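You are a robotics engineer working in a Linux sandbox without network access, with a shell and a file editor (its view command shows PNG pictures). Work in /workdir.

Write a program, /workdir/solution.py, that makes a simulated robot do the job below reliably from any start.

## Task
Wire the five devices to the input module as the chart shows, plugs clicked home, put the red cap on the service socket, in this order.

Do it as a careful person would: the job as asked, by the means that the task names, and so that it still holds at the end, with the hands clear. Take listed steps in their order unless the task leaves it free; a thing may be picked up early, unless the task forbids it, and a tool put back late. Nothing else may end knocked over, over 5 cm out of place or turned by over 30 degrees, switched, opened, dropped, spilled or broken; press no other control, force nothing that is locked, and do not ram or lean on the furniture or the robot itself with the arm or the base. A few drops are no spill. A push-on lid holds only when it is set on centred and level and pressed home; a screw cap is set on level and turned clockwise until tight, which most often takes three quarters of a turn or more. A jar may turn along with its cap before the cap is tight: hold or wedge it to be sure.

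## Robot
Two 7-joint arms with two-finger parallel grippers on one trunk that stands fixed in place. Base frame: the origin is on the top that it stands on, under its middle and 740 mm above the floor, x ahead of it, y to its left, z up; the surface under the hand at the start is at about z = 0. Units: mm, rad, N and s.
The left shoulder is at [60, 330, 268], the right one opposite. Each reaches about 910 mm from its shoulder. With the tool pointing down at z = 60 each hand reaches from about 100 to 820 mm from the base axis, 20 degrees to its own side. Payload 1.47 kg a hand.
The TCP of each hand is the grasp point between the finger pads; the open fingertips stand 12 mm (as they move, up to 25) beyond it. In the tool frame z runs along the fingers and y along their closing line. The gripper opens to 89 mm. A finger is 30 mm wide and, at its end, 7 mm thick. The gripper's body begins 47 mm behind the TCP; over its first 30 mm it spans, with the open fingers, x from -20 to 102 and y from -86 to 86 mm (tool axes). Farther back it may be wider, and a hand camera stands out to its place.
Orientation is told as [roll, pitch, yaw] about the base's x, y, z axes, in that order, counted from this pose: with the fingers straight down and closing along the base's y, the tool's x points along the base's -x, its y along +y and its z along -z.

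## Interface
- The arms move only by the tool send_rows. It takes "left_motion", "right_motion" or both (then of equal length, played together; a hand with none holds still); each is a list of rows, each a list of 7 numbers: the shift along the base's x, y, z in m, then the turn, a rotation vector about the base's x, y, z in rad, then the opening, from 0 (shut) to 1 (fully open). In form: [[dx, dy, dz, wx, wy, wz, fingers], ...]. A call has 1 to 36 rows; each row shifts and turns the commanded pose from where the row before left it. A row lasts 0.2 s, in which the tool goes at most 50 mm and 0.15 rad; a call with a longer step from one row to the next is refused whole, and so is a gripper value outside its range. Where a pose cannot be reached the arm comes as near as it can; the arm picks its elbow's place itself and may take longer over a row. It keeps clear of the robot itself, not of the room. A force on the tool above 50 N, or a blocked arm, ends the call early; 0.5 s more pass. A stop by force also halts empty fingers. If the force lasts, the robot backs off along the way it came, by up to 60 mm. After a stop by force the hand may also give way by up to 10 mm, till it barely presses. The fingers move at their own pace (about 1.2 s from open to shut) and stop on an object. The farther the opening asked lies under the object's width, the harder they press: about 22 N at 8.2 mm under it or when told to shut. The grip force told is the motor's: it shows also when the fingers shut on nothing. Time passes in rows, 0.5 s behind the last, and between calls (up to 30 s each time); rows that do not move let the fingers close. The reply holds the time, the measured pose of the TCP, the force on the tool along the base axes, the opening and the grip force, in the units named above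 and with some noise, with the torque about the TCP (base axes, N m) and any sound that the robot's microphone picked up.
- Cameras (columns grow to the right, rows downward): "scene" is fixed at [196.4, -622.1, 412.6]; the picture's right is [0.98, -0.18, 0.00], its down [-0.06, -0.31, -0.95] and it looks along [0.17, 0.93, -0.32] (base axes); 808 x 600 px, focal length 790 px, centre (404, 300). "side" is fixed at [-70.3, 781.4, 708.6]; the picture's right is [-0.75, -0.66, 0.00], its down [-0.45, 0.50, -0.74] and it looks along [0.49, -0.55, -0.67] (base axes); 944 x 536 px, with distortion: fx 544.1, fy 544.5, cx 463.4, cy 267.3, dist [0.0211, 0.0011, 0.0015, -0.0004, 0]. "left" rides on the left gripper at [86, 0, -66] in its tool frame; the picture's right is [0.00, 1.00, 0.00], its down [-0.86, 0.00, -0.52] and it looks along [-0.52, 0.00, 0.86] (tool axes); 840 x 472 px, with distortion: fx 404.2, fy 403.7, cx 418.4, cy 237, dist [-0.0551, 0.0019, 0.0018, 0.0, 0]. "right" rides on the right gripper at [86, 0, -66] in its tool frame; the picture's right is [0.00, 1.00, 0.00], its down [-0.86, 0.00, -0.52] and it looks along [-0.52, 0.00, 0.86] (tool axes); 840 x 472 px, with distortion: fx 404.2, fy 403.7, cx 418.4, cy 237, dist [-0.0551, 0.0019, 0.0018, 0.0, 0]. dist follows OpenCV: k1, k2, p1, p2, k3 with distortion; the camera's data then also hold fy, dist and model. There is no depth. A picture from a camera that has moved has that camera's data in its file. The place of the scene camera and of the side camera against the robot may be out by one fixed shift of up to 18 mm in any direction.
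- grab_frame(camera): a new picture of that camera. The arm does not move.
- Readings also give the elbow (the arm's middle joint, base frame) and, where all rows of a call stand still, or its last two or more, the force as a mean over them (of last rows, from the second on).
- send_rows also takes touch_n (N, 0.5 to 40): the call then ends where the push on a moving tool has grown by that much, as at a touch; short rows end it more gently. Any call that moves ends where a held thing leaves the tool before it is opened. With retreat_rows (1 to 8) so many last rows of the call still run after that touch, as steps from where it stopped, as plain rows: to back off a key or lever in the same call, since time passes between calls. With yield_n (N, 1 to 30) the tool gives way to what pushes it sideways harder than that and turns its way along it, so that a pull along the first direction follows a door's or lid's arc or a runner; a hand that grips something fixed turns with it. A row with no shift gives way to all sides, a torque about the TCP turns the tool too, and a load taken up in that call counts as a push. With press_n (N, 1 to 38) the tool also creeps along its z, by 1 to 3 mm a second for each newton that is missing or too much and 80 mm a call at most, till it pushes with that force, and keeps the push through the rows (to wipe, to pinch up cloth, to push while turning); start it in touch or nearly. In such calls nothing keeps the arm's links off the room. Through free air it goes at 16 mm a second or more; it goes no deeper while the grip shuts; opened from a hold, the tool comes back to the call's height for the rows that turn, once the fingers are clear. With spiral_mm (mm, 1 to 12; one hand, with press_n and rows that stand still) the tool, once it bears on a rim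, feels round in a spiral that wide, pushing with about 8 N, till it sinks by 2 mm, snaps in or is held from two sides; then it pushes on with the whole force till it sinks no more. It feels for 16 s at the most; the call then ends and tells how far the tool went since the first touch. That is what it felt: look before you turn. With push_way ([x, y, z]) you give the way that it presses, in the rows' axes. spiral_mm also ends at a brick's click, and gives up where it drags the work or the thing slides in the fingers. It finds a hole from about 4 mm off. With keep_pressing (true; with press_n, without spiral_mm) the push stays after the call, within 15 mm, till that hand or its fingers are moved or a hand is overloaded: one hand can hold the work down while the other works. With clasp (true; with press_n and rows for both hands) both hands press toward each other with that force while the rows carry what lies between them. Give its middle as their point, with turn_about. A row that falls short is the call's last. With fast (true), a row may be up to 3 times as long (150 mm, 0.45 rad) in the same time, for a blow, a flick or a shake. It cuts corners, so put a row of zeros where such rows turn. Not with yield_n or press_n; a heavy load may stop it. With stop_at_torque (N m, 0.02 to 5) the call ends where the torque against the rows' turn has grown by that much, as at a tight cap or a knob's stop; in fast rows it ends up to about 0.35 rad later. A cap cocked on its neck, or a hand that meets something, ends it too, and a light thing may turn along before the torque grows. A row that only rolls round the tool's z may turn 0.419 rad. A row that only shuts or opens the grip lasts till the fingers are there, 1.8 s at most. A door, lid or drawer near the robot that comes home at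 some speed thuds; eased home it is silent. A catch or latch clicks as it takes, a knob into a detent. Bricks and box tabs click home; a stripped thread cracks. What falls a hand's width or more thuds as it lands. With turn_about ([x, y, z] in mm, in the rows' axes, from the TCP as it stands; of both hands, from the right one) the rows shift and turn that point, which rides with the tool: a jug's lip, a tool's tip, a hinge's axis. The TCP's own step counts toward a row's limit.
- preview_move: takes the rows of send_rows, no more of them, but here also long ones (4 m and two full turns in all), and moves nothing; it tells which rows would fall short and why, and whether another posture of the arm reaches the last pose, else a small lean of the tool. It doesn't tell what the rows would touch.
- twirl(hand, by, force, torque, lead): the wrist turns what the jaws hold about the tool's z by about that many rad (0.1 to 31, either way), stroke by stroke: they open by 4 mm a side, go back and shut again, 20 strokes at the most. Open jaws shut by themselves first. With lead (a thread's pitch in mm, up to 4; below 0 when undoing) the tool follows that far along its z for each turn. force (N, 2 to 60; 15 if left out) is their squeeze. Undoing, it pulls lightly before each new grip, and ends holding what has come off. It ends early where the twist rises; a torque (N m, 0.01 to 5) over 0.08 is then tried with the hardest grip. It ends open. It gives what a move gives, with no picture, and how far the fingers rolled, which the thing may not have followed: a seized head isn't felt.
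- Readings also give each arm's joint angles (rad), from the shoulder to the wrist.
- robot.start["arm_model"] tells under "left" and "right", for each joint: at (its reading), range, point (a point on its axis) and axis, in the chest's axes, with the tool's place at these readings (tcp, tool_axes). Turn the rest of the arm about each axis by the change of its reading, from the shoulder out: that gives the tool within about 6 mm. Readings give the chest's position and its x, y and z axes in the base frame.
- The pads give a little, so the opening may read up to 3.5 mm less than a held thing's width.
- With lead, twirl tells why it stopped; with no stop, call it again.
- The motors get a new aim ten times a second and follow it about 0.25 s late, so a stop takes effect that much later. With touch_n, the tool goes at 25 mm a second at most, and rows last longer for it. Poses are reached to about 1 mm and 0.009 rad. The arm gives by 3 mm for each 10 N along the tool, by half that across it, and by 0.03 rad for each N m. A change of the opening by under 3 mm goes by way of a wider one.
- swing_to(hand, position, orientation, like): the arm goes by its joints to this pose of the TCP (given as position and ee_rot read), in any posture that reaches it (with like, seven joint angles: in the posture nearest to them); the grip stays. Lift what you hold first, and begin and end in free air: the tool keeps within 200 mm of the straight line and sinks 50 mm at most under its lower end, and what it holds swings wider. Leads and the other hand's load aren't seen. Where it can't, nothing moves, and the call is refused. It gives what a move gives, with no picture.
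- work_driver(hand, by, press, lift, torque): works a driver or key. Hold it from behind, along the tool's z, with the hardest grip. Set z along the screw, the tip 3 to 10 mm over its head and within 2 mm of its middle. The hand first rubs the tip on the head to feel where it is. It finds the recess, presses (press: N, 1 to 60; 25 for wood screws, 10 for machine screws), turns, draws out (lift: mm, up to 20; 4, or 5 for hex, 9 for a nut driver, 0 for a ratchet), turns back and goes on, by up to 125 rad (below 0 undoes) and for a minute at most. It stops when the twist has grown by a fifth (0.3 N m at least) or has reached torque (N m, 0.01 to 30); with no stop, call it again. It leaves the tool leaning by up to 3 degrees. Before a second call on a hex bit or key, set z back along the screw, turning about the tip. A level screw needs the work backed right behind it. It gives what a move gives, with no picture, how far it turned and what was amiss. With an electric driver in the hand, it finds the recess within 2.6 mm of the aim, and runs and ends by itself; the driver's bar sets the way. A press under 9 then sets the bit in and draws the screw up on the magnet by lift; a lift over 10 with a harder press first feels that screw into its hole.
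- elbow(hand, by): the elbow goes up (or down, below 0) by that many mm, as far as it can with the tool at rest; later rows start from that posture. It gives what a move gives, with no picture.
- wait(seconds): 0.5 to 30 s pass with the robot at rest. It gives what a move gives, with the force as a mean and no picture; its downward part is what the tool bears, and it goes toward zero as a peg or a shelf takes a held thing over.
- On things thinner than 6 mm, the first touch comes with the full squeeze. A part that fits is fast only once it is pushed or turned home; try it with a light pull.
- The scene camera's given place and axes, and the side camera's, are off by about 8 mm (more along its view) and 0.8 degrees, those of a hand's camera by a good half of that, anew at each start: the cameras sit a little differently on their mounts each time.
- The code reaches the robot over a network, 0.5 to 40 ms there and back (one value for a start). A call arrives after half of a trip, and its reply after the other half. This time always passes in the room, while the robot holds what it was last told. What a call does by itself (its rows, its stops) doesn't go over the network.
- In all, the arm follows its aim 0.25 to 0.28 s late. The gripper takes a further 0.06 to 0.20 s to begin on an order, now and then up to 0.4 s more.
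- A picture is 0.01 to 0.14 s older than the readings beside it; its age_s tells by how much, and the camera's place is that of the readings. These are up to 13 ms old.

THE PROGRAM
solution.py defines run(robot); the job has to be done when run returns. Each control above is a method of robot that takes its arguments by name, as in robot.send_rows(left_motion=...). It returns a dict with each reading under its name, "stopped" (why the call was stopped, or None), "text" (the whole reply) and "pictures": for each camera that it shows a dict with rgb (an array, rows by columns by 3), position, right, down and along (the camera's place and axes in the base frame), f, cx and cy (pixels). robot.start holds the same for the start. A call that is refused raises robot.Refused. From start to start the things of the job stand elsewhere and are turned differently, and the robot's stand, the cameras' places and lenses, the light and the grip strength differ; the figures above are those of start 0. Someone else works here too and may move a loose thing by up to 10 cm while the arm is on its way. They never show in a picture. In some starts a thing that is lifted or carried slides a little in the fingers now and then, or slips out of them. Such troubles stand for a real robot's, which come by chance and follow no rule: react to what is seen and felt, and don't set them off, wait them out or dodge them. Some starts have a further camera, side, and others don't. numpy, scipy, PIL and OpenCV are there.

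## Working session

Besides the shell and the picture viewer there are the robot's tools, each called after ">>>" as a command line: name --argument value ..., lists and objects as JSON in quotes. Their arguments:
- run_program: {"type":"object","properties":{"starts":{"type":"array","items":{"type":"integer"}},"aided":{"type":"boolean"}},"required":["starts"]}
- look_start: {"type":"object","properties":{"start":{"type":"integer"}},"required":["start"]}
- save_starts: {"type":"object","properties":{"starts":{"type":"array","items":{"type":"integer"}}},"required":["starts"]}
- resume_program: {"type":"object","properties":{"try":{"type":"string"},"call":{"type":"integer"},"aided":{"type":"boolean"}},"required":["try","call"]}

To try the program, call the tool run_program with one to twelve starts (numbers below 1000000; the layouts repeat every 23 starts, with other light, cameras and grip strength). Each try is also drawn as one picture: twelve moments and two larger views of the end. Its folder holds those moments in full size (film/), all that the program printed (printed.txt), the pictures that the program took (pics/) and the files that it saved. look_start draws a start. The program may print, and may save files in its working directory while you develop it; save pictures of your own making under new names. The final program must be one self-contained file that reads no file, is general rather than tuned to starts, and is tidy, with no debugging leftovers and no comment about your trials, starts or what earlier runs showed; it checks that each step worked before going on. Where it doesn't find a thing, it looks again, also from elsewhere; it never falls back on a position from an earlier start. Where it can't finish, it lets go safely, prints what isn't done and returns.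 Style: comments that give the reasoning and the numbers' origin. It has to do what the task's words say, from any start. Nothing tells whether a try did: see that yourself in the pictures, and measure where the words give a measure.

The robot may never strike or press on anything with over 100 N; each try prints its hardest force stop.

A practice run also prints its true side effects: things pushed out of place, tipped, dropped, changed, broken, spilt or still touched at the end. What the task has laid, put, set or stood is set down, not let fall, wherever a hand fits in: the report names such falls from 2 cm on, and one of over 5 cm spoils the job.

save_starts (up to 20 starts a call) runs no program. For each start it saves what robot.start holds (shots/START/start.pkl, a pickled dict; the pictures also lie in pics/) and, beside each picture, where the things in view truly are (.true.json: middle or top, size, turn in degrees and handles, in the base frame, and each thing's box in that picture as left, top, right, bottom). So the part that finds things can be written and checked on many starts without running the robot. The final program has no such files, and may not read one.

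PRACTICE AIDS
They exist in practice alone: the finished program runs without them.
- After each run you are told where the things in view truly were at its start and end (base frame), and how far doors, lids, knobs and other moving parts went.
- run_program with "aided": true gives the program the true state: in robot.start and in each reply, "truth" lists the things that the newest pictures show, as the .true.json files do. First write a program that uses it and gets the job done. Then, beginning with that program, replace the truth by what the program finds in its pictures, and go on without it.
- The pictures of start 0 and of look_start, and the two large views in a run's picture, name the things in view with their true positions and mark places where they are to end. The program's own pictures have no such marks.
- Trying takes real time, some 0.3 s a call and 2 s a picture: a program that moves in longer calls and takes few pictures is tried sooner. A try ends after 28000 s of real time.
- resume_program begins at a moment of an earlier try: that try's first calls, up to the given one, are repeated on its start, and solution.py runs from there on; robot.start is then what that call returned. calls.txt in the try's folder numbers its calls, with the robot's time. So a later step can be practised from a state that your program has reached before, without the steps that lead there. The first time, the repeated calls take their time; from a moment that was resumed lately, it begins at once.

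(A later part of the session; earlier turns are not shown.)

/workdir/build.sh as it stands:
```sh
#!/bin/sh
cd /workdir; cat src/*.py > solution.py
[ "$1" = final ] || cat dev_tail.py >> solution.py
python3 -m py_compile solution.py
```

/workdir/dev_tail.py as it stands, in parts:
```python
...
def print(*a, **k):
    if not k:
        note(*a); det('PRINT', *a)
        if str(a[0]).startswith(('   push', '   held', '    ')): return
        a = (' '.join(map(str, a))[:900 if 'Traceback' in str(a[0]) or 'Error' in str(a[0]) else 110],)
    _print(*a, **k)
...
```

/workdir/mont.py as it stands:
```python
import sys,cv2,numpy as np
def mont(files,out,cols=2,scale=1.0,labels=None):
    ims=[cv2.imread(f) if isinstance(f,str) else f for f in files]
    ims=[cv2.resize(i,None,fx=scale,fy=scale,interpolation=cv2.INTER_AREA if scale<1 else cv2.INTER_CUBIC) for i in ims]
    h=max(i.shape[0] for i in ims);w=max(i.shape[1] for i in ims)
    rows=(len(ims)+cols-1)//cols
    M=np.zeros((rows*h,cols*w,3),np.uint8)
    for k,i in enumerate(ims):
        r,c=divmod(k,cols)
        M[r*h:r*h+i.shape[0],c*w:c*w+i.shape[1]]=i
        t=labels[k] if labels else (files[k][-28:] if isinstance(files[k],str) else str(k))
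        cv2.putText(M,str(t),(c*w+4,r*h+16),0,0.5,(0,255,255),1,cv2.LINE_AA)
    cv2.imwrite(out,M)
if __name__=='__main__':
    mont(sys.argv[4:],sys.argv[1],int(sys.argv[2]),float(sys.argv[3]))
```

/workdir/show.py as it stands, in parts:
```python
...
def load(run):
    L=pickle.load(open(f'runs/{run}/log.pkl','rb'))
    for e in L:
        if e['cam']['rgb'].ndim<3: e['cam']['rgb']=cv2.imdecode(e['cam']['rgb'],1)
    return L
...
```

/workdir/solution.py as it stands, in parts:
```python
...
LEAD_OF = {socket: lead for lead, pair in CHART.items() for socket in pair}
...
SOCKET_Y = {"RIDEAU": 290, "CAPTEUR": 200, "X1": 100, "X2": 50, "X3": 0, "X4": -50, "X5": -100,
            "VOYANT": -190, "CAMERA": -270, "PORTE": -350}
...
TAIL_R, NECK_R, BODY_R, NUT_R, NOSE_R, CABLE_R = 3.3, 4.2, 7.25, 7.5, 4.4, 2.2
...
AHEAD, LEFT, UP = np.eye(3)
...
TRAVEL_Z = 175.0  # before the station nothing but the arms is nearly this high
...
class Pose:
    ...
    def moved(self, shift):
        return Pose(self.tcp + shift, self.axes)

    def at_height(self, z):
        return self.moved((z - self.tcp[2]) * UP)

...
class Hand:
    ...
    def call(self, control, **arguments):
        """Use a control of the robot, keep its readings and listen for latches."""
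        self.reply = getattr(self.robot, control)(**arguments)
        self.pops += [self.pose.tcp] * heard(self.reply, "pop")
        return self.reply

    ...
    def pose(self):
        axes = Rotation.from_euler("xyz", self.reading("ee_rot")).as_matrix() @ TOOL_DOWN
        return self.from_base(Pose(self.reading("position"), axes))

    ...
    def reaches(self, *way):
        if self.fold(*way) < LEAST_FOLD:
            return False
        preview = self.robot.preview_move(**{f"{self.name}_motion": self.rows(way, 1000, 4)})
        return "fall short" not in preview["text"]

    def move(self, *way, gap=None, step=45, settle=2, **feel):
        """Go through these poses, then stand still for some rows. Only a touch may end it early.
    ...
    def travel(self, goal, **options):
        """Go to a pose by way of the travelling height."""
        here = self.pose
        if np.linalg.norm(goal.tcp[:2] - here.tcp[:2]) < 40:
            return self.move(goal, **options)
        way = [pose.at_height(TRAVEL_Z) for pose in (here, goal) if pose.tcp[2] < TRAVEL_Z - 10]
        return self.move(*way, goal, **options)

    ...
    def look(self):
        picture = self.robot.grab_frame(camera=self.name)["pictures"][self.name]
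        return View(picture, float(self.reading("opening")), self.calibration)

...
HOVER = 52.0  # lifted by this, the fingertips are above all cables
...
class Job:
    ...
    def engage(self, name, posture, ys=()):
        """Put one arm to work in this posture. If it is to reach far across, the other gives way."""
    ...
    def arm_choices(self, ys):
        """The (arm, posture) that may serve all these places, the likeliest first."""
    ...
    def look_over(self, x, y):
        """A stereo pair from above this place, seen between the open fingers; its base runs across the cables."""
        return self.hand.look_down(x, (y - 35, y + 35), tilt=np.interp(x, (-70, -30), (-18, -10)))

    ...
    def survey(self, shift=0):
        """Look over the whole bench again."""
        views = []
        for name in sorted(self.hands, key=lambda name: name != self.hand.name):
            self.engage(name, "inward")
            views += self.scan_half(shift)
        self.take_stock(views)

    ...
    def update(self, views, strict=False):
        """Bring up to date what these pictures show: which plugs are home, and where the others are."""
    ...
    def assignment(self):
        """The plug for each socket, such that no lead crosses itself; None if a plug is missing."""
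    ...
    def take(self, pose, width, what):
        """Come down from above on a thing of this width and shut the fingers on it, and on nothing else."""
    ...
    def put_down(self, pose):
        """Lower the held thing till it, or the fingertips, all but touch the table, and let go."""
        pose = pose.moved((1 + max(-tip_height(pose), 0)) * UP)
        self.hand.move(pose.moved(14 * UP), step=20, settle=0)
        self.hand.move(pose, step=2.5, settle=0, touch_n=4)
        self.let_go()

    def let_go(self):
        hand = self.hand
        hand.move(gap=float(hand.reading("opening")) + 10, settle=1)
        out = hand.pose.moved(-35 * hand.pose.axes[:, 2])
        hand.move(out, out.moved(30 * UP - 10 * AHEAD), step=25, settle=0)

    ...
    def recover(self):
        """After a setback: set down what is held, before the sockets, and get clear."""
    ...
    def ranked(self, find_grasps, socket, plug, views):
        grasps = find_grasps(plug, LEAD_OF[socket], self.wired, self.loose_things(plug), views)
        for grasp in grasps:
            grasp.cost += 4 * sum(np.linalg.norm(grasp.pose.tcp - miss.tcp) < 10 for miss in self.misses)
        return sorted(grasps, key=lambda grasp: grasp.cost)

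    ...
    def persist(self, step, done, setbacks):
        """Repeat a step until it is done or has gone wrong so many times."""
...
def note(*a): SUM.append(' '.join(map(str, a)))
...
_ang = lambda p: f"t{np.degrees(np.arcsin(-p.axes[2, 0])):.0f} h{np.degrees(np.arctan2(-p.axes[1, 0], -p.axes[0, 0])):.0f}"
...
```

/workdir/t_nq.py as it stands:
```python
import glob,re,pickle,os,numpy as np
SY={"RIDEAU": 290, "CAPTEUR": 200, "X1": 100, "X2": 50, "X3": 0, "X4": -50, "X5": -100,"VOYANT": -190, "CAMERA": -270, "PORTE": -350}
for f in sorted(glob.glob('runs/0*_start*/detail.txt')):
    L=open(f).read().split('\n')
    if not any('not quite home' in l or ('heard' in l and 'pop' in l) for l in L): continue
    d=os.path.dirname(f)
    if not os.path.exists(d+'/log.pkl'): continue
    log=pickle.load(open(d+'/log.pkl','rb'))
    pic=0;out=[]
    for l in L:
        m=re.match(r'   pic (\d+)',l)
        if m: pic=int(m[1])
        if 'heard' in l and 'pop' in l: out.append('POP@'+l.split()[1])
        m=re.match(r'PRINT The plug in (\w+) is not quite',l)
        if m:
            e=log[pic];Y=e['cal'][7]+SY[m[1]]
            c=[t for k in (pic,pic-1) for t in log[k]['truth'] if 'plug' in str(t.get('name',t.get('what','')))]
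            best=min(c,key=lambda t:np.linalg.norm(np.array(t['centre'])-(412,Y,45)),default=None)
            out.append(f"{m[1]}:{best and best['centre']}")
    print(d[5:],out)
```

```bash
cd /workdir && for s in 30 31 39; do echo "== $s"; cut -c1-170 runs/024_start$s/sum.txt; done; grep -n 'seating RIDEAU' runs/024_start30/detail.txt
```

```text
== 30
stock 10 [('yel', 204, {'pur': 136}), ('pur', 148, {'yel': 90})] (-179,-318,9 h0 p90 s0.94)
70s #18 ro cap (-179,-319,10 h0 p90 s0.99) t-12 h-0 cost 0.6
   cap left (-20,-425,8 h0 p90 s0.00) t0 h-0
99s #21 ro blue PORTE (-87,-365,8 h-3 p-4 s0.99)  
138s #25 ri orange VOYANT (-113,-80,7 h-6 p-1 s0.96)  
171s #29 ri black X4 (-109,-136,8 h3 p-2 s0.92)  ora84
207s #33 ri orange X2 (-74,21,9 h39 p-4 s0.98)  
244s #37 ri purple X3 (-102,64,8 h-18 p-3 s0.97)  
279s #41 li yellow X1 (-112,195,8 h36 p-2 s0.98)  pur60
   DRAW worth 7.9 -> (-223,136,8 h36 p-2 s0.98) 
337s #45 li yellow RIDEAU (-241,210,8 h28 p-2 s0.99)  
   cost 3.8 gap 25.0 (-6,-0,20 h-180 p-23 s0.00)
   lay (-80,290,8 h0 p0 s0.00)
Setback: stopped in row 7 (left hand): the held thing left the tool; the commanded pose is now the measured one.
363s #48 li purple CAPTEUR (-176,141,8 h30 p-1 s0.99)  yel39
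    381.2 plug_in ['heard: thud']
Setback: stopped in row 9 (left hand): the held thing left the tool; the commanded pose is now the measured one.
389s #51 ri blue X5 (-78,-270,8 h6 p-2 s0.99)  
422s #55 ri black CAMERA (-97,-224,7 h-33 p-0 s0.86)  blu38
480s #63 li yellow RIDEAU (-239,200,7 h31 p-1 s0.99)  
   cost 3.7 gap 25.0 (-5,-0,21 h180 p-24 s0.00)
   lay (-80,290,8 h0 p0 s0.00)
517s #68 li yellow X1 (-121,176,9 h41 p-4 s0.96)  pur42
   DRAW worth 15.3 -> (-223,145,9 h41 p-4 s0.96) 
557s #72 li yellow RIDEAU (-161,243,8 h14 p-2 s0.98)  
595s #78 li purple CAPTEUR (-92,150,8 h10 p-2 s0.99) STAGE yel40
   lay (-80,215,8 h0 p0 s0.00)
628s #83 li yellow X1 (-120,214,8 h53 p-3 s0.95)  pur37
   DRAW worth 17.3 -> (-202,277,8 h53 p-3 s0.95) 
680s #87 li purple CAPTEUR (-108,204,8 h17 p-2 s0.98)  yel36
   cost 2.9 gap 20.0 (-3,-0,19 h180 p10 s0.00)
715s #93 li yellow X1 (-60,218,36 h30 p-12 s0.99)  pur36
   DRAW worth 26.2 -> (-147,265,36 h30 p-12 s0.99) 
    741.6 bring_arm ['heard: thud']
762s #97 ri yellow X1 (-178,219,8 h10 p-3 s0.98)  
817s #107 ri cap (-17,-425,8 h0 p90 s0.96) t-0 h15 cost 0.2
clicked True
All ten plugs are home and the cap is on.
== 31
stock 10 [('ora', 13, {'bla': 162})] (-54,-289,8 h0 p90 s0.93)
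74s #17 ri cap (-54,-289,8 h0 p90 s0.93) t12 h-0 cost 0.6
   cap left (-20,-425,8 h0 p90 s0.00) t12 h0
104s #20 ri blue PORTE (-207,-322,8 h-27 p-0 s1.00)  
139s #24 ri black CAMERA (-120,-121,7 h-3 p-1 s0.94) STAGE 
   lay (-80,-270,8 h0 p0 s0.00)
170s #27 li orange VOYANT (-71,-73,8 h-1 p-2 s0.97)  bla40
   DRAW worth 6.6 -> (-155,-138,8 h-1 p-2 s0.97) 
207s #29 li orange VOYANT (-158,-112,8 h17 p-2 s0.98)  bla22
   DRAW worth 16.1 -> (-158,-112,8 h17 p-2 s0.98) the fingers missed the orange cable
Setback: the fingers missed the orange cable.
234s #31 li black CAMERA (-79,-265,8 h-17 p-4 s0.93)  
274s #35 li blue X5 (-144,-217,8 h47 p-1 s0.99)  bla56
310s #39 li purple X3 (-51,55,8 h7 p-0 s0.94)  
350s #43 lo yellow X1 (-69,234,8 h31 p-2 s0.97)  
384s #47 lo purple CAPTEUR (-61,143,8 h15 p-3 s0.99)  yel89
416s #51 lo yellow RIDEAU (-115,308,8 h48 p-0 s0.96)  
452s #55 li orange X2 (-143,-14,7 h17 p-1 s0.98)  
482s #59 li black X4 (-156,-65,9 h63 p-8 s0.95)  
521s #63 li orange VOYANT (-144,-139,9 h-56 p-2 s0.81) HOOKED bla0
   DRAW worth 9.8 -> (-180,-85,9 h-56 p-2 s0.81) 
552s #65 li orange VOYANT (-180,-86,8 h-57 p-3 s0.99) HOOKED 
The plug in RIDEAU is not quite home.
The plug in X2 is not quite home.
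615s #75 PRESS RIDEAU (-19,290,47 h-0 p0 s0.71)
   cost 7.5 gap 25.0 (-10,-0,20 h180 p17 s0.00)
644s #78 PRESS X2 (-19,50,47 h1 p4 s0.84)
   cost 2.2 gap 25.0 (-6,-0,18 h180 p10 s0.00)
The plug in CAPTEUR is not quite home.
690s #87 PRESS CAPTEUR (-19,200,47 h0 p0 s0.83)
   cost 7.9 gap 25.0 (-3,0,17 h-180 p10 s0.00)
746s #96 li cap (-19,-424,8 h0 p90 s0.95) t-0 h-0 cost 0.3
clicked True
All ten plugs are home and the cap is on.
== 39
stock 10 [('bla', -205, {'blu': 84})] (12,-451,8 h0 p90 s0.94)
66s #17 ri blue PORTE (-142,-354,8 h-20 p-2 s0.99)  
98s #21 ri black CAMERA (-70,-205,7 h22 p-0 s0.92)  
131s #25 ri orange VOYANT (-56,-70,7 h5 p-0 s0.92)  
168s #29 ri black X4 (-103,-121,7 h29 p-0 s0.92)  ora62
204s #33 li orange X2 (-63,12,8 h36 p-1 s0.96)  
237s #37 li purple X3 (-113,54,8 h4 p-2 s0.94)  
267s #41 li yellow RIDEAU (-70,191,8 h3 p-3 s0.96)  
296s #45 li purple CAPTEUR (-109,152,8 h32 p-4 s0.96)  
326s #49 li yellow X1 (-64,97,8 h-37 p-3 s0.95)  pur73
355s #53 ri blue X5 (-97,-256,8 h12 p-1 s0.86)  
   DRAW worth 6.9 -> (-148,-272,8 h12 p-1 s0.86) 
383s #55 ri blue X5 (-158,-244,10 h50 p-0 s0.94) HOOKED 
The plug in CAMERA is not quite home.
433s #65 PRESS CAMERA (-19,-270,43 h-0 p-12 s0.55)
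   cost 1.9 gap 25.0 (-10,-0,19 h-180 p10 s0.00)
Setback: stopped in row 4 (right hand): the force on the tool passed its limit at 50 N (the readings are from after the stop); the commanded pose is now the measured one.
    446.9 recover ['heard: pop']
478s #74 PRESS VOYANT (-18,-190,48 h-0 p0 s0.76)
   cost 10.2 gap 20.0 (-3,0,17 h180 p10 s0.00)
stock 2 [('bla', -273, {'blu': 82})] (12,-451,8 h0 p90 s0.94)
546s #85 PRESS PORTE (-19,-350,47 h0 p0 s0.73)
   cost 8.7 gap 25.0 (-6,-0,18 h-180 p10 s0.00)
569s #88 ri black CAMERA (-72,-273,9 h-39 p-3 s0.93)  blu86
616s #98 ri cap (12,-451,8 h0 p90 s0.97) t-0 h-0 cost 0.3
clicked True
All ten plugs are home and the cap is on.
594:   seating RIDEAU 0.0
608:   seating RIDEAU -1.0
653:   seating RIDEAU 0.0
705:   seating RIDEAU -0.5
718:   seating RIDEAU 0.0
750:   seating RIDEAU -0.5
765:   seating RIDEAU -0.5
801:   seating RIDEAU 1.5
847:   seating RIDEAU 1.0
862:   seating RIDEAU 1.0
```

```bash
cd /workdir && sed -n 765,803p runs/024_start30/detail.txt | grep -v -e '^   loose' -e 'seating [^R]' | cut -c1-200; echo; grep -A16 'PRESS CAMERA' runs/024_start39/detail.txt | cut -c1-330; python3 t_nq.py | grep 024; cat show.py
```

```text
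   seating RIDEAU -0.5
   choice ('X1', '(-60,218,36 h30 p-12 s0.99)', 2)
>> carry_out 715s #93 li yellow X1 (-60,218,36 h30 p-12 s0.99)  pur36
>> draw_out 
   unreachable left inward [-144.1  197.    24.3] [-232.3  245.    24.3]
   unreachable left inward [-154.7  202.4   24.3] [-246.5  243.4   24.3]
   unreachable left inward [-144.1  197.    24.3] [-196.5  282.7   24.3]
   unreachable left inward [-165.9  206.7   24.3] [-258.7  245.3   24.3]
   unreachable left inward [-144.1  197.    24.3] [-244.5  194.5   24.3]
   l 721.6 [-142.9  197.8   80.5] e [0.1 1.4 1.6] f [ 0.5  0.3 -0.7] o 15.7  
   l 723.8 [-142.8  196.6   43.5] e [ 0.2  0.2 -0.4] f [0.6 0.2 0.3] o 15.7 {'touch_n': 4} 
   l 726.3 [-142.7  196.8   28.2] e [0.3 0.4 1.3] f [-0.3  0.8  0.9] o 15.7 {'touch_n': 4} 
   l 727.6 [-143.2  196.3   28.3] e  f [-0.4  0.5  0.2] o 3.1  
   l 732.2 [-230.4  243.3   37.7] e [ 1.  -1.  -0.6] f [ 0.7  0.3 -0.1] o 3.1 {'touch_n': 5} 
>> put_down 
   l 732.9 [-231.1  243.4   43.3] e [-0.7  0.1  0. ] f [-0.8  0.1  0.9] o 3.1  
   l 734.6 [-230.7  244.2   29.4] e [-0.3  0.9  0.1] f [0.7 0.1 0.9] o 3.1 {'touch_n': 4} 
   l 735.8 [-230.7  244.2   29.4] e  f [0.2 0.  0.3] o 13.5  
   l 737.1 [-234.3  239.9   94.1] e [ 0.2 -1.   0.4] f [ 0.6 -0.1  0.6] o 13.5  
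>> slip_free 
   l 738.0 [-234.2  239.8   93.9] e  f [ 0.4 -0.1 -0.9] o 13.5  
   choice ('X1', '(-147,265,36 h30 p-12 s0.99)', 2)
>> bring_arm 
   l 739.5 [-233.   240.4  138.5] e [-134.1 -138.9 -191.2] f [-0.4  0.9 -0.6] o 13.5  ["left hand out of reach, approached as far as the arm can: row 2 (row 2: the arm would meet the robot's body; sho
   l 741.6 [-233.6  240.   330.3] e [-0.6 -0.4  0.6] f [ 0.6 -0.4  0.5] o 13.5  ['heard: thud']
   posture left ('inward',) 742.9 [0.88, -0.98, -0.62, 2.31, -0.5, 1.69, -2.7]
>> look_over 
   l 744.6 [-129.6  300.6  174.4] e [ 0.4  0.8 -0.6] f [0.1 0.2 0.1] o 88.5  
   pic 93 look_over
   l 746.0 [-129.   228.5  173.4] e [ 1.  -1.3 -1.6] f [-0.4  0.6 -0.6] o 88.5  
   pic 94 look_over
   seating RIDEAU 1.5

>> press_again 433s #65 PRESS CAMERA (-19,-270,43 h-0 p-12 s0.55)
>> pick    cost 1.9 gap 25.0 (-10,-0,19 h-180 p10 s0.00)
   r 437.0 [ -27.5 -271.4  112.9] e [ 1.  -1.4 -0.9] f [0.7 0.9 0.8] o 25.2  
   pic 65 pick
   r 439.4 [ -28.3 -269.9   79.2] e [0.  0.1 0.4] f [ 0.2  0.2 -0.6] o 25.2 {'touch_n': 4} 
   r 442.1 [ -26.1 -268.4   62.1] e [2.2 1.6 0.3] f [0.8 0.  0.2] o 25.2 {'touch_n': 4} 
   r 443.2 [ -26.3 -269.5   62.1] e  f [-0.6 -1.5  0.3] o 15.7  
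   r 444.7 [ -25.8 -269.2   60.2] e  f [ 2.4 -0.4 -5.2] o 15.4 {'press_n': 20} ['stopped in row 4 (right hand): the force on the tool passed its limit at 50 N (the readings are from after the stop)']
PRINT Setback: stopped in row 4 (right hand): the force on the tool passed its limit at 50 N (the readings are from after the stop); the commanded pose is now the measured one.
>> recover 
   r 445.4 [ -25.7 -269.1   60.3] e [59.3  0.1  0.1] f [-2.8 -1.7  1.6] o 15.4  ['stopped in row 1 (right hand): the force on the tool passed its limit at 50 N (the readings are from after the stop)']
>> recover 
   r 446.9 [ -85.6 -270.    60.2] e [-0.6 -0.9 -0.1] f [-0.1  0.6  0.1] o 15.4  ['heard: pop']
>> put_down 
   r 447.6 [ -84.9 -267.4   41.2] e [ 0.1  1.7 -0.3] f [ 0.3  0.4 -0.6] o 15.4  
   r 449.3 [ -84.1 -270.    27.9] e [ 0.9 -0.9  0.4] f [-0.4  0.4  0. ] o 15.4 {'touch_n': 4} 
   r 450.4 [ -84.1 -270.    27.9] e  f [ 0.1  0.  -0.5] o 25.9  
024_start31 ['RIDEAU:[412.0, 540.0, 46.0]', 'X2:[412.0, 300.0, 45.0]', 'CAPTEUR:[412.0, 450.0, 46.0]']
024_start39 ['CAMERA:[412.0, -170.0, 46.0]', 'POP@446.9']
import sys,pickle,cv2
from mont import mont
def load(run):
    L=pickle.load(open(f'runs/{run}/log.pkl','rb'))
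    for e in L:
        if e['cam']['rgb'].ndim<3: e['cam']['rgb']=cv2.imdecode(e['cam']['rgb'],1)
    return L
if __name__=='__main__':
    L=load(sys.argv[1]);sel=sys.argv[2].split(',');cols=int(sys.argv[3]);sc=float(sys.argv[4])
    def ok(i,e):
        for s in sel:
            if s==e['tag'] or s==str(i):return True
            if '-' in s and s[0].isdigit():
                a,b=s.split('-')
                if int(a)<=i<=int(b):return True
    I=[i for i,e in enumerate(L) if ok(i,e)]
    mont([L[i]['cam']['rgb'][...,::-1].copy() for i in I],sys.argv[5] if len(sys.argv)>5 else 'v/a.png',cols,sc,[f"{i} {L[i]['tag']} {L[i]['hand']}" for i in I])
```

```bash
cd /workdir && python3 show.py 024_start30 91-94 2 0.8; tail -3 runs/024_start30/calls.txt | cut -c1-200; grep '^cal' runs/024_start30/detail.txt; python3 - <<'E'
import pickle
log=pickle.load(open('runs/024_start30/log.pkl','rb'))
for h in ('left','right'): print(h,[e['cal'].round(4).tolist() for e in log if e['hand']==h][-1])
for i in range(88,len(log)):
    print(i,[(t['centre'],t.get('tilt'),t['yaw']) for t in log[i]['truth'] if t['name']=='yellow plug'])
E
grep -n -e 'heard' runs/020_start6/detail.txt | cut -c1-250 | sed -n 5,30p
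```

```text
494 843.8 s send_rows
495 843.8 s grab_frame
496 846.8 s send_rows
cal left [  4.4  -1.7   1.1  -0.4  -0.3  -0.  429.5   0.9   0.3   0.1]
cal right [  3.5   1.1   1.1   0.   -0.2   0.1 430.7   0.4   0.8   0. ]
left [4.4265, -1.6945, 1.1273, -0.3508, -0.3017, -0.0391, 429.4804, 0.8793, 0.2975, 0.0936]
right [3.5494, 1.1301, 1.1328, 0.0247, -0.25, 0.0839, 430.7118, 0.4064, 0.7833, 0.0124]
88 [([413.0, 290.0, 45.0], 90, -90.0), ([337.0, 219.0, 37.0], 83, -56.0)]
89 [([413.0, 290.0, 45.0], 90, -90.0), ([369.0, 217.0, 36.0], 79, -56.0)]
90 [([413.0, 290.0, 45.0], 90, -90.0), ([369.0, 217.0, 36.0], 79, -56.0)]
91 [([413.0, 290.0, 45.0], 90, -90.0), ([369.0, 217.0, 36.0], 79, -56.0)]
92 [([413.0, 290.0, 45.0], 90, -90.0), ([369.0, 217.0, 36.0], 79, -56.0)]
93 [([410.0, 289.0, 46.0], 89, -88.0), ([252.0, 219.0, 8.0], 90, -81.0)]
94 [([410.0, 289.0, 46.0], 89, -88.0), ([252.0, 219.0, 8.0], 90, -81.0)]
95 [([410.0, 289.0, 46.0], 89, -88.0), ([252.0, 219.0, 8.0], 90, -81.0)]
96 [([410.0, 289.0, 46.0], 89, -88.0), ([252.0, 219.0, 8.0], 90, -81.0)]
97 [([410.0, 289.0, 46.0], 89, -88.0), ([252.0, 219.0, 8.0], 90, -81.0)]
98 [([410.0, 289.0, 46.0], 89, -88.0), ([377.0, 102.0, 45.0], 90, -90.0)]
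99 [([410.0, 289.0, 46.0], 89, -88.0), ([412.0, 100.0, 46.0], 88, -90.0)]
100 [([410.0, 289.0, 46.0], 89, -88.0), ([412.0, 100.0, 46.0], 88, -90.0)]
101 [([410.0, 289.0, 46.0], 89, -88.0), ([412.0, 100.0, 46.0], 88, -90.0)]
102 [([410.0, 289.0, 46.0], 89, -88.0), ([412.0, 100.0, 46.0], 88, -90.0)]
103 [([410.0, 289.0, 46.0], 89, -88.0), ([412.0, 100.0, 46.0], 88, -90.0)]
104 [([410.0, 289.0, 46.0], 89, -88.0), ([412.0, 100.0, 46.0], 88, -90.0)]
105 [([410.0, 289.0, 46.0], 89, -88.0), ([412.0, 100.0, 46.0], 88, -90.0)]
106 [([410.0, 289.0, 46.0], 89, -88.0), ([412.0, 100.0, 46.0], 88, -90.0)]
107 [([410.0, 289.0, 46.0], 89, -88.0), ([412.0, 100.0, 46.0], 88, -90.0)]
108 [([410.0, 289.0, 46.0], 89, -88.0), ([412.0, 100.0, 46.0], 88, -90.0)]
109 [([410.0, 289.0, 46.0], 89, -88.0), ([412.0, 100.0, 46.0], 88, -90.0)]
199:   l 229.8 [-20.8  49.8  63.8] e  f [-1.5  0.1  0.7] o 14.7 {'press_n': 20, 'spiral_mm': 5} ['the left tool went since the first touch: [8.0, 0.1, 1.0]', 'heard: snap', 'stopped in row 2 (left hand): it sank and bears again, or is held from two s
230:   l 261.7 [-24.3  -0.5  64.1] e  f [-1.4  0.4  0.4] o 15.1 {'press_n': 20, 'spiral_mm': 5} ['the left tool went since the first touch: [7.8, 0.0, 0.2]', 'heard: snap', 'stopped in row 2 (left hand): it sank and bears again, or is held from two s
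262:   l 294.4 [-22.4 -50.6  64. ] e  f [-1.4  0.7  0.9] o 15.6 {'press_n': 20, 'spiral_mm': 5} ['the left tool went since the first touch: [8.1, 0.1, 0.9]', 'heard: snap', 'stopped in row 2 (left hand): it sank and bears again, or is held from two s
292:   r 327.2 [-24.4 -99.5  66. ] e  f [-0.5  0.7 -0.8] o 15.5 {'press_n': 20, 'spiral_mm': 5} ['the right tool went since the first touch: [11.4, 0.2, 4.0]', 'heard: snap', 'stopped in row 2 (right hand): it sank and bears again, or is held from tw
325:   r 360.7 [ -20.1 -269.7   62.3] e  f [ 1.3  1.7 -2.1] o 15.3 {'press_n': 20, 'spiral_mm': 5} ['the right tool went since the first touch: [11.8, 0.3, -2.2]', 'heard: snap', 'stopped in row 2 (right hand): the force on the tool passed its limit 
329:   r 362.5 [ -85.8 -269.8   62.4] e [-0.8 -0.1  0.1] f [ 0.   0.  -0.1] o 15.3  ['heard: pop']
407:   l 430.9 [-24.3 300.3  62.5] e  f [-1.1 -0.5  1. ] o 15.3 {'press_n': 20, 'spiral_mm': 5} ['the left tool went since the first touch: [10.9, 0.2, 2.1]', 'heard: snap', 'stopped in row 2 (left hand): it sank and bears again, or is held from two 
653:   r 708.1 [-101.7 -479.8  330.3] e [-2.6  0.1  0.9] f [ 0.5 -0.8  1.2] o 13.5  ['heard: pop']
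680:   r 735.0 [ -24.6 -269.9   64.5] e  f [-2.3 -0.1  0.5] o 15.4 {'press_n': 20, 'spiral_mm': 5} ['the right tool went since the first touch: [7.3, 0.3, 1.0]', 'heard: snap', 'stopped in row 2 (right hand): it sank and bears again, or is held from 
758:   l 789.9 [-107.2  278.4  326.5] e [-7.3 -1.2 -3.3] f [0.6 0.7 0.4] o 13.3  ['heard: pop, thud']
832:   r 858.4 [-24.7 -99.2  66.1] e  f [-0.9 -0.9 -0.2] o 14.9 {'press_n': 20, 'spiral_mm': 5} ['the right tool went since the first touch: [7.4, 0.3, 1.1]', 'heard: snap', 'stopped in row 2 (right hand): it sank and bears again, or is held from two
1093:   r 1070.9 [ -25.  -270.2   65.5] e  f [-2.   0.   0.8] o 15.3 {'press_n': 20, 'spiral_mm': 5} ['the right tool went since the first touch: [7.1, -0.1, 0.9]', 'heard: snap', 'stopped in row 2 (right hand): it sank and bears again, or is held fr
1618:   l 1369.4 [-85.4 287.2  60.4] e [-0.4 -0.6 -0.6] f [ 1.1  0.6 -0.5] o 15.1  ['heard: pop']
1722:   l 1446.4 [-26.2 299.8  62.4] e  f [-1.6  0.9  1.1] o 15.4 {'press_n': 20, 'spiral_mm': 5} ['the left tool went since the first touch: [8.0, 0.5, 0.6]', 'heard: snap', 'stopped in row 2 (left hand): it sank and bears again, or is held from two
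1865:   r 1556.3 [ 22.6   0.1 113.4] e  f [ 0.1 -0.4  1.5] o 18.6 {'press_n': 20, 'spiral_mm': 5} ['the right tool went since the first touch: [0.0, -0.1, -1.5]', 'heard: snap', 'stopped in row 2 (right hand): it sank and bears again, or is held from
```

View /workdir/v/a.png

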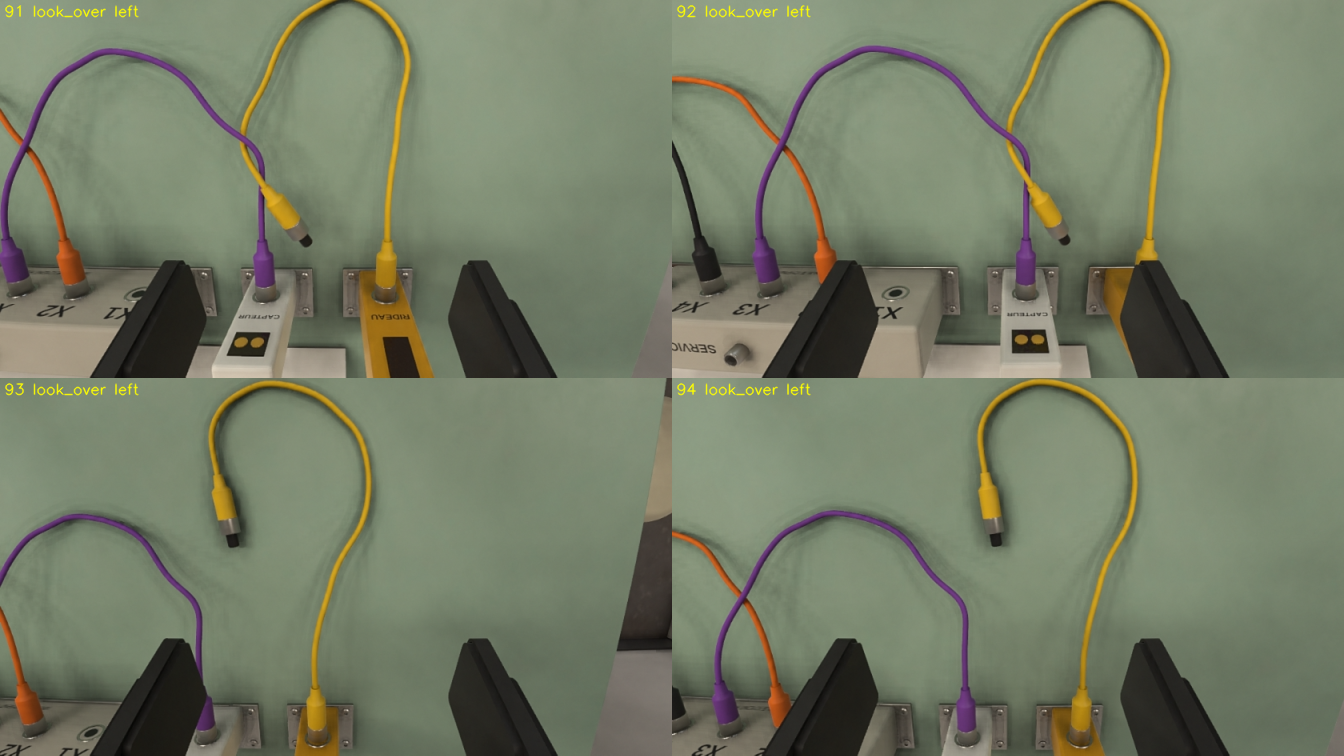

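```bash
cd /workdir && grep -n -e ' 73[4-9]\.' runs/024_start30/calls.txt | head -12; cat > exp7.py <<'E'


def _run(robot):
    job = Job(robot)
    job.hands['left'].calibration[:] = [4.4265, -1.6945, 1.1273, -0.3508, -0.3017, -0.0391, 429.4804, 0.8793, 0.2975, 0.0936]
    job.hands['right'].calibration[:] = [3.5494, 1.1301, 1.1328, 0.0247, -0.25, 0.0839, 430.7118, 0.4064, 0.7833, 0.0124]
    hand = job.hands['left']
    hand.gap = 13.5
    def snap(k):
        hand.look()
        for c in ('scene', 'side'):
            with contextlib.suppress(Exception):
                cv2.imwrite(f'my_{c}{k}.png', robot.grab_frame(camera=c)['pictures'][c]['rgb'][..., ::-1])
    snap(0)
    hand.move(hand.pose.moved(50 * UP)); snap(1)
    hand.move(gap=45, settle=4); snap(2)
    hand.move(gap=88, settle=4); snap(3)
E
./build.sh && cat exp7.py >> solution.py
```

```text
429:429 734.6 s send_rows
430:430 735.8 s send_rows
431:431 737.1 s send_rows
432:432 738.0 s send_rows
433:433 739.5 s send_rows
```

>>> resume_program --try "runs/024_start30" --call 432 --aided true

```text
start 30: the program ran to its end; ended at 758 s after 15 calls; force stops 4, the hardest at 50 N; side effects: none; picture: runs/025_start30/film.png
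truly, at the start (base frame, mm): yellow lead middle [193.0, 214.0, 4.0]; yellow plug middle [294.0, 287.0, 8.0], turned -74.0 degrees; yellow plug middle [317.0, 203.0, 8.0], turned -75.0 degrees; orange lead middle [205.0, -25.0, 3.0]; orange plug middle [326.0, 7.0, 8.0], turned -96.0 degrees; orange plug middle [317.0, -81.0, 8.0], turned -96.0 degrees; purple lead middle [231.0, 142.0, 4.0]; purple plug middle [355.0, 148.0, 8.0], turned -108.0 degrees; purple plug middle [328.0, 64.0, 8.0], turned -109.0 degrees; black lead middle [206.0, -187.0, 3.0]; black plug middle [320.0, -137.0, 8.0], turned -87.0 degrees; black plug middle [325.0, -224.0, 8.0], turned -87.0 degrees; blue lead middle [228.0, -316.0, 3.0]; blue plug middle [346.0, -277.0, 8.0], turned -93.0 degrees; blue plug middle [342.0, -365.0, 8.0], turned -93.0 degrees; service socket middle [452.0, 0.0, 90.0], turned -90.0 degrees
truly, at the end (base frame, mm): yellow lead middle [290.0, 260.0, 3.0]; yellow plug middle [418.0, 259.0, 8.0], turned -124.0 degrees; yellow plug middle [346.0, 125.0, 8.0], turned -132.0 degrees; orange lead middle [313.0, -70.0, 26.0]; orange plug middle [412.0, 50.0, 46.0], turned -90.0 degrees; orange plug middle [412.0, -190.0, 46.0], turned -90.0 degrees; purple lead middle [295.0, 74.0, 17.0]; purple plug middle [402.0, 140.0, 9.0], turned -98.0 degrees; purple plug middle [412.0, 0.0, 46.0], turned -90.0 degrees; black lead middle [310.0, -161.0, 24.0]; black plug middle [412.0, -50.0, 45.0], turned -90.0 degrees; black plug middle [412.0, -271.0, 46.0], turned -89.0 degrees; blue lead middle [314.0, -226.0, 30.0]; blue plug middle [412.0, -100.0, 46.0], turned -89.0 degrees; blue plug middle [412.0, -350.0, 46.0], turned -90.0 degrees; service socket middle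 [452.0, 0.0, 90.0], turned -90.0 degrees
cpu 1 MB 101 min 13
```

```bash
cd /workdir && cut -c1-120 runs/020_start6/sum.txt | sed -n 12,70p; python3 - <<'E'
import pickle
log=pickle.load(open('runs/020_start6/log.pkl','rb'))
last=None
for i in range(len(log)):
    c=[(t['centre'][0],t['centre'][2],t.get('tilt')) for t in log[i]['truth'] if t['name']=='blue plug' and abs(t['centre'][1]+250)<8 and t['centre'][2]>35]
    if c and c!=last: print(i,c,end=' '); last=c
E
```

```text
   push plug_in no snap [ -20.1 -269.7   62.3]
Setback: stopped in row 2 (right hand): the force on the tool passed its limit at 50 N (the readings are from after the 
    362.5 recover ['heard: pop']
410s #61 li yellow RIDEAU (-105,312,8 h45 p-2 s0.97)  
440s #65 li orange VOYANT (-18,-190,47 h-1 p2 s0.76)  blu89
   DRAW worth 9.1 -> (-19,-177,47 h-1 p2 s0.76) 
468s #67 li orange VOYANT (-18,-188,47 h-5 p9 s0.78)  blu85
   DRAW worth 9.6 -> (-24,-186,47 h-5 p9 s0.78) 
498s #69 li orange VOYANT (-18,-188,45 h-5 p2 s0.76)  blu84
   DRAW worth 9.2 -> (-23,-184,45 h-5 p2 s0.76) 
531s #71 li orange VOYANT (-20,-188,48 h-5 p9 s0.78)  blu83
   cost 9.0 gap 20.0 (-3,0,17 h180 p10 s0.00)
   push carry_out no snap [ -24.6 -187.5   65.5]
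571s #74 ri blue PORTE (-18,-350,46 h-0 p0 s0.74)  
   DRAW worth 8.5 -> (-22,-341,46 h-0 p0 s0.74) 
598s #76 ri blue PORTE (-18,-348,45 h-4 p1 s0.74)  
   DRAW worth 8.6 -> (-22,-342,45 h-4 p1 s0.74) 
625s #78 ri blue PORTE (-18,-349,44 h-5 p2 s0.74)  
   DRAW worth 8.7 -> (-21,-344,44 h-5 p2 s0.74) 
651s #80 ri blue PORTE (-19,-348,45 h-4 p2 s0.77)  
   cost 8.3 gap 25.0 (-6,-0,18 h180 p10 s0.00)
   push carry_out no snap [ -27.5 -348.2   63.3]
683s #83 ri black CAMERA (-77,-271,8 h-42 p-1 s0.95)  blu84
   DRAW worth 0.0 -> (-116,-232,8 h-42 p-1 s0.95) 
    708.1 bring_arm ['heard: pop']
714s #85 ri black CAMERA (-119,-235,8 h-45 p-4 s0.91)  blu1
The plug in PORTE is not quite home.
The plug in X5 is not quite home.
767s #95 li blue X5 (-29,-169,8 h26 p1 s0.81) HOOKED ora1
   DRAW worth 29.3 -> (-70,-184,8 h26 p1 s0.81) 
    789.9 bring_arm ['heard: pop, thud']
The plug in CAMERA is not quite home.
stock 3 [] (-149,-420,8 h0 p90 s0.94)
833s #105 ri blue X5 (-219,-157,8 h80 p-3 s0.99)  
890s #115 li purple CAPTEUR (-18,200,46 h1 p-0 s0.83)  yel133
   DRAW worth 5.8 -> (-22,195,46 h1 p-0 s0.83) 
915s #117 li purple CAPTEUR (-18,198,44 h4 p0 s0.83)  yel130
   cost 6.6 gap 25.0 (-6,0,18 h180 p10 s0.00)
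   push carry_out no snap [-24.8 199.4  61.9]
951s #120 li yellow RIDEAU (-18,290,46 h-1 p0 s0.69)  
   DRAW worth 6.2 -> (-23,288,46 h-1 p0 s0.69) 
974s #122 li yellow RIDEAU (-18,288,45 h4 p0 s0.71)  
Setback: no way to take the plug for RIDEAU.
983s #124 ri blue PORTE (-19,-349,46 h-2 p1 s0.76)  
   cost 9.0 gap 25.0 (-6,-0,18 h-180 p10 s0.00)
   push carry_out no snap [ -25.8 -349.    62.2]
1016s #127 li black CAMERA (-349,-223,7 h-125 p-0 s0.69)  
   cost 2.0 gap 25.0 (6,0,18 h-0 p-10 s0.00)
   lay (-80,-270,8 h0 p0 s0.00)
1049s #130 ri black CAMERA (-70,-270,9 h-31 p-2 s0.95)  
1085s #134 li yellow RIDEAU (-18,288,46 h4 p0 s0.71)  
   DRAW worth 6.6 -> (-21,287,46 h4 p0 s0.71) 
1110s #136 li yellow RIDEAU (-18,289,45 h4 p1 s0.71)  
   DRAW worth 6.5 -> (-20,285,45 h4 p1 s0.71) 
1141s #138 lo yellow RIDEAU (-18,289,45 h4 p0 s0.71)  
Setback: no way to take the plug for RIDEAU.
1150s #140 lo yellow RIDEAU (-18,289,44 h4 p0 s0.71)  
   DRAW worth 6.7 -> (-20,285,44 h4 p0 s0.71) 
1175s #142 lo yellow RIDEAU (-18,288,45 h4 p0 s0.71)  
18 [(379.0, 42.0, 90)] 19 [(412.0, 46.0, 87)] 49 [(412.0, 46.0, 88)] 72 [(412.0, 46.0, 89)] 74 [(411.0, 45.0, 91)] 76 [(411.0, 44.0, 92)] 78 [(411.0, 44.0, 91)] 81 [(412.0, 46.0, 88)] 83 [(410.0, 46.0, 89)] 95 [(410.0, 45.0, 89)] 106 [(410.0, 45.0, 90)] 125 [(412.0, 46.0, 88)] 
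```

```bash
cd /workdir && cat > exp8.py <<'E'


def _leave(self, socket):
    hand = self.hand
    def state(t):
        hand.look()
        tr = min((q for q in LOG[-1]['truth'] if 'plug' in q['name']), key=lambda q: np.linalg.norm(np.array(q['centre']) - (412, SOCKET_Y[socket] + hand.calibration[7], 45)))
        note(t, hand.pose.tcp, 'f', hand.force, tr['centre'], [l for l in hand.reply['text'].split('\n') if l.startswith('heard')])
    def push(way, n, length):
        start = hand.pose.tcp; snd = []
        for k in range(length):
            hand.call('send_rows', **{f'{hand.name}_motion': [[*(hand.to_base @ way * 0.0005).tolist(), 0, 0, 0, 0]] + [[0] * 7] * 2})
            h = [l for l in hand.reply['text'].split('\n') if l.startswith('heard')]
            snd.append(f"{(hand.pose.tcp - start) @ way:.1f}:{-hand.force @ way:.1f}" + (h[0] if h else ''))
            if -hand.force @ way > n or (h and way[0] < 0): break
        note('  ', way[0], ' '.join(snd))
    state('home')
    for n in (4, 8, 12, 30):
        push(-AHEAD, n, 20); state(f'pulled {n}')
        push(AHEAD, 20, 30); state('pushed')
    push(-AHEAD, -2, 8)
    hand.pops.clear()
    self.let_go(); self.wired.add(socket)

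def _run(robot):
    job = Job(robot)
    job.persist(job.get_bearings, lambda: any(job.loose.values()), 3)
    Job.leave_home = _leave
    job.persist(job.advance, lambda: len(job.wired) >= 1, 5)
    rng = np.random.default_rng(1)
    for socket in list(SOCKET_Y) * 2:
        if LEAD_OF[socket] in {LEAD_OF[s] for s in job.wired}: continue
        try:
            plug = job.assignment()[socket]; lead = LEAD_OF[socket]
            job.engage(*job.arm_choices((plug.centre[1],))[0], (plug.centre[1],))
            views = job.look_over(*plug.centre[:2]); job.update(views); plug = job.assignment()[socket]; hand = job.hand
            gs = [g for g in job.ranked(cable_grasps, socket, plug, views) if g.cost < 6]
            for g in [gs[k] for k in rng.permutation(len(gs))[:6]]:
                if not hand.reaches(g.pose.at_height(TRAVEL_Z), g.pose, g.pose.moved(g.pull), g.pose.moved(g.pull + 140 * UP)): continue
                hand.travel(g.pose.moved(HOVER * UP), gap=g.gap)
                job.take(g.pose, 2 * CABLE_R, 'cable'); start = hand.pose
                hand.move(start.moved(g.pull / 5 + 10 * UP), start.moved(g.pull + 10 * UP), step=8, settle=0, touch_n=5)
                job.put_down(hand.pose.at_height(start.tcp[2]))
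                out = []
                def top():
                    hand.look(); out.append([q['top_z'] for q in LOG[-1]['truth'] if q['name'] == lead + ' lead'])
                top()
                if out[0] and out[0][0] > 25:
                    for gap in (25, 40, 60, 88): hand.move(gap=gap, settle=3); top()
                note('draw', socket, g.pull, _ang(g.pose), len(LOG) - 1, out)
                break
        except Exception as e:
            note('exc', socket, str(e)[:80]); job.recover()
            with contextlib.suppress(Exception): job.survey()
E
./build.sh && cat exp8.py >> solution.py; python3 -m py_compile solution.py
```

```text
(no output)
```

>>> run_program --starts '[2,5]' --aided true

```text
start 2: the program ran to its end; ended at 747 s after 487 calls; force stops 0; side effects: none; picture: runs/026_start2/film.png
truly, at the start (base frame, mm): yellow lead middle [257.0, 429.0, 3.0]; yellow plug middle [382.0, 425.0, 8.0], turned -113.0 degrees; yellow plug middle [348.0, 344.0, 8.0], turned -113.0 degrees; orange lead middle [237.0, 157.0, 4.0]; orange plug middle [358.0, 193.0, 8.0], turned -89.0 degrees; orange plug middle [350.0, 111.0, 8.0], turned -96.0 degrees; purple lead middle [259.0, 191.0, 3.0]; purple plug middle [371.0, 240.0, 8.0], turned -95.0 degrees; purple plug middle [380.0, 150.0, 8.0], turned -86.0 degrees; black lead middle [177.0, -30.0, 3.0]; black plug middle [298.0, 1.0, 8.0], turned -96.0 degrees; black plug middle [289.0, -86.0, 8.0], turned -96.0 degrees; blue lead middle [185.0, -176.0, 3.0]; blue plug middle [309.0, -178.0, 8.0], turned -112.0 degrees; blue plug middle [277.0, -259.0, 8.0], turned -111.0 degrees; service socket middle [452.0, 100.0, 90.0], turned -90.0 degrees
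truly, at the end (base frame, mm): yellow lead middle [214.0, 500.0, 3.0]; yellow plug middle [322.0, 437.0, 8.0], turned -137.0 degrees; yellow plug middle [290.0, 427.0, 8.0], turned -112.0 degrees; orange lead middle [154.0, 79.0, 5.0]; orange plug middle [265.0, 145.0, 8.0], turned -70.0 degrees; orange plug middle [265.0, 87.0, 8.0], turned -67.0 degrees; purple lead middle [222.0, 166.0, 3.0]; purple plug middle [328.0, 273.0, 8.0], turned -58.0 degrees; purple plug middle [335.0, 119.0, 8.0], turned -80.0 degrees; black lead middle [110.0, -112.0, 3.0]; black plug middle [239.0, -89.0, 8.0], turned -90.0 degrees; black plug middle [210.0, -121.0, 8.0], turned -72.0 degrees; blue lead middle [266.0, -248.0, 16.0]; blue plug middle [327.0, -161.0, 8.0], turned -73.0 degrees; blue plug middle [412.0, -250.0, 45.0], turned -89.0 degrees; service socket middle [452.0, 100.0, 90.0], turned -90.0 degrees
cpu 115 MB 311 min 19

start 5: the program ran to its end; ended at 665 s after 443 calls; force stops 0; side effects: none; picture: runs/026_start5/film.png
truly, at the start (base frame, mm): yellow lead middle [218.0, 411.0, 3.0]; yellow plug middle [342.0, 401.0, 8.0], turned -115.0 degrees; yellow plug middle [305.0, 322.0, 8.0], turned -115.0 degrees; orange lead middle [242.0, 26.0, 3.0]; orange plug middle [339.0, 106.0, 8.0], turned -71.0 degrees; orange plug middle [367.0, 22.0, 8.0], turned -71.0 degrees; purple lead middle [230.0, 250.0, 3.0]; purple plug middle [353.0, 273.0, 8.0], turned -100.0 degrees; purple plug middle [337.0, 186.0, 8.0], turned -100.0 degrees; black lead middle [252.0, -92.0, 3.0]; black plug middle [364.0, -36.0, 8.0], turned -84.0 degrees; black plug middle [373.0, -124.0, 8.0], turned -84.0 degrees; blue lead middle [165.0, -203.0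, 3.0]; blue plug middle [282.0, -162.0, 8.0], turned -91.0 degrees; blue plug middle [281.0, -250.0, 8.0], turned -91.0 degrees; service socket middle [452.0, 100.0, 90.0], turned -90.0 degrees
truly, at the end (base frame, mm): yellow lead middle [214.0, 468.0, 3.0]; yellow plug middle [336.0, 513.0, 8.0], turned -103.0 degrees; yellow plug middle [295.0, 337.0, 8.0], turned -138.0 degrees; orange lead middle [156.0, 1.0, 3.0]; orange plug middle [254.0, 90.0, 8.0], turned -64.0 degrees; orange plug middle [274.0, 3.0, 8.0], turned -66.0 degrees; purple lead middle [165.0, 244.0, 3.0]; purple plug middle [293.0, 288.0, 8.0], turned -86.0 degrees; purple plug middle [268.0, 172.0, 8.0], turned -104.0 degrees; black lead middle [227.0, -153.0, 3.0]; black plug middle [299.0, -109.0, 8.0], turned -90.0 degrees; black plug middle [363.0, -113.0, 8.0], turned -72.0 degrees; blue lead middle [261.0, -257.0, 15.0]; blue plug middle [294.0, -151.0, 8.0], turned -57.0 degrees; blue plug middle [412.0, -250.0, 45.0], turned -90.0 degrees; service socket middle [452.0, 100.0, 90.0], turned -90.0 degrees
cpu 119 MB 309 min 17
```

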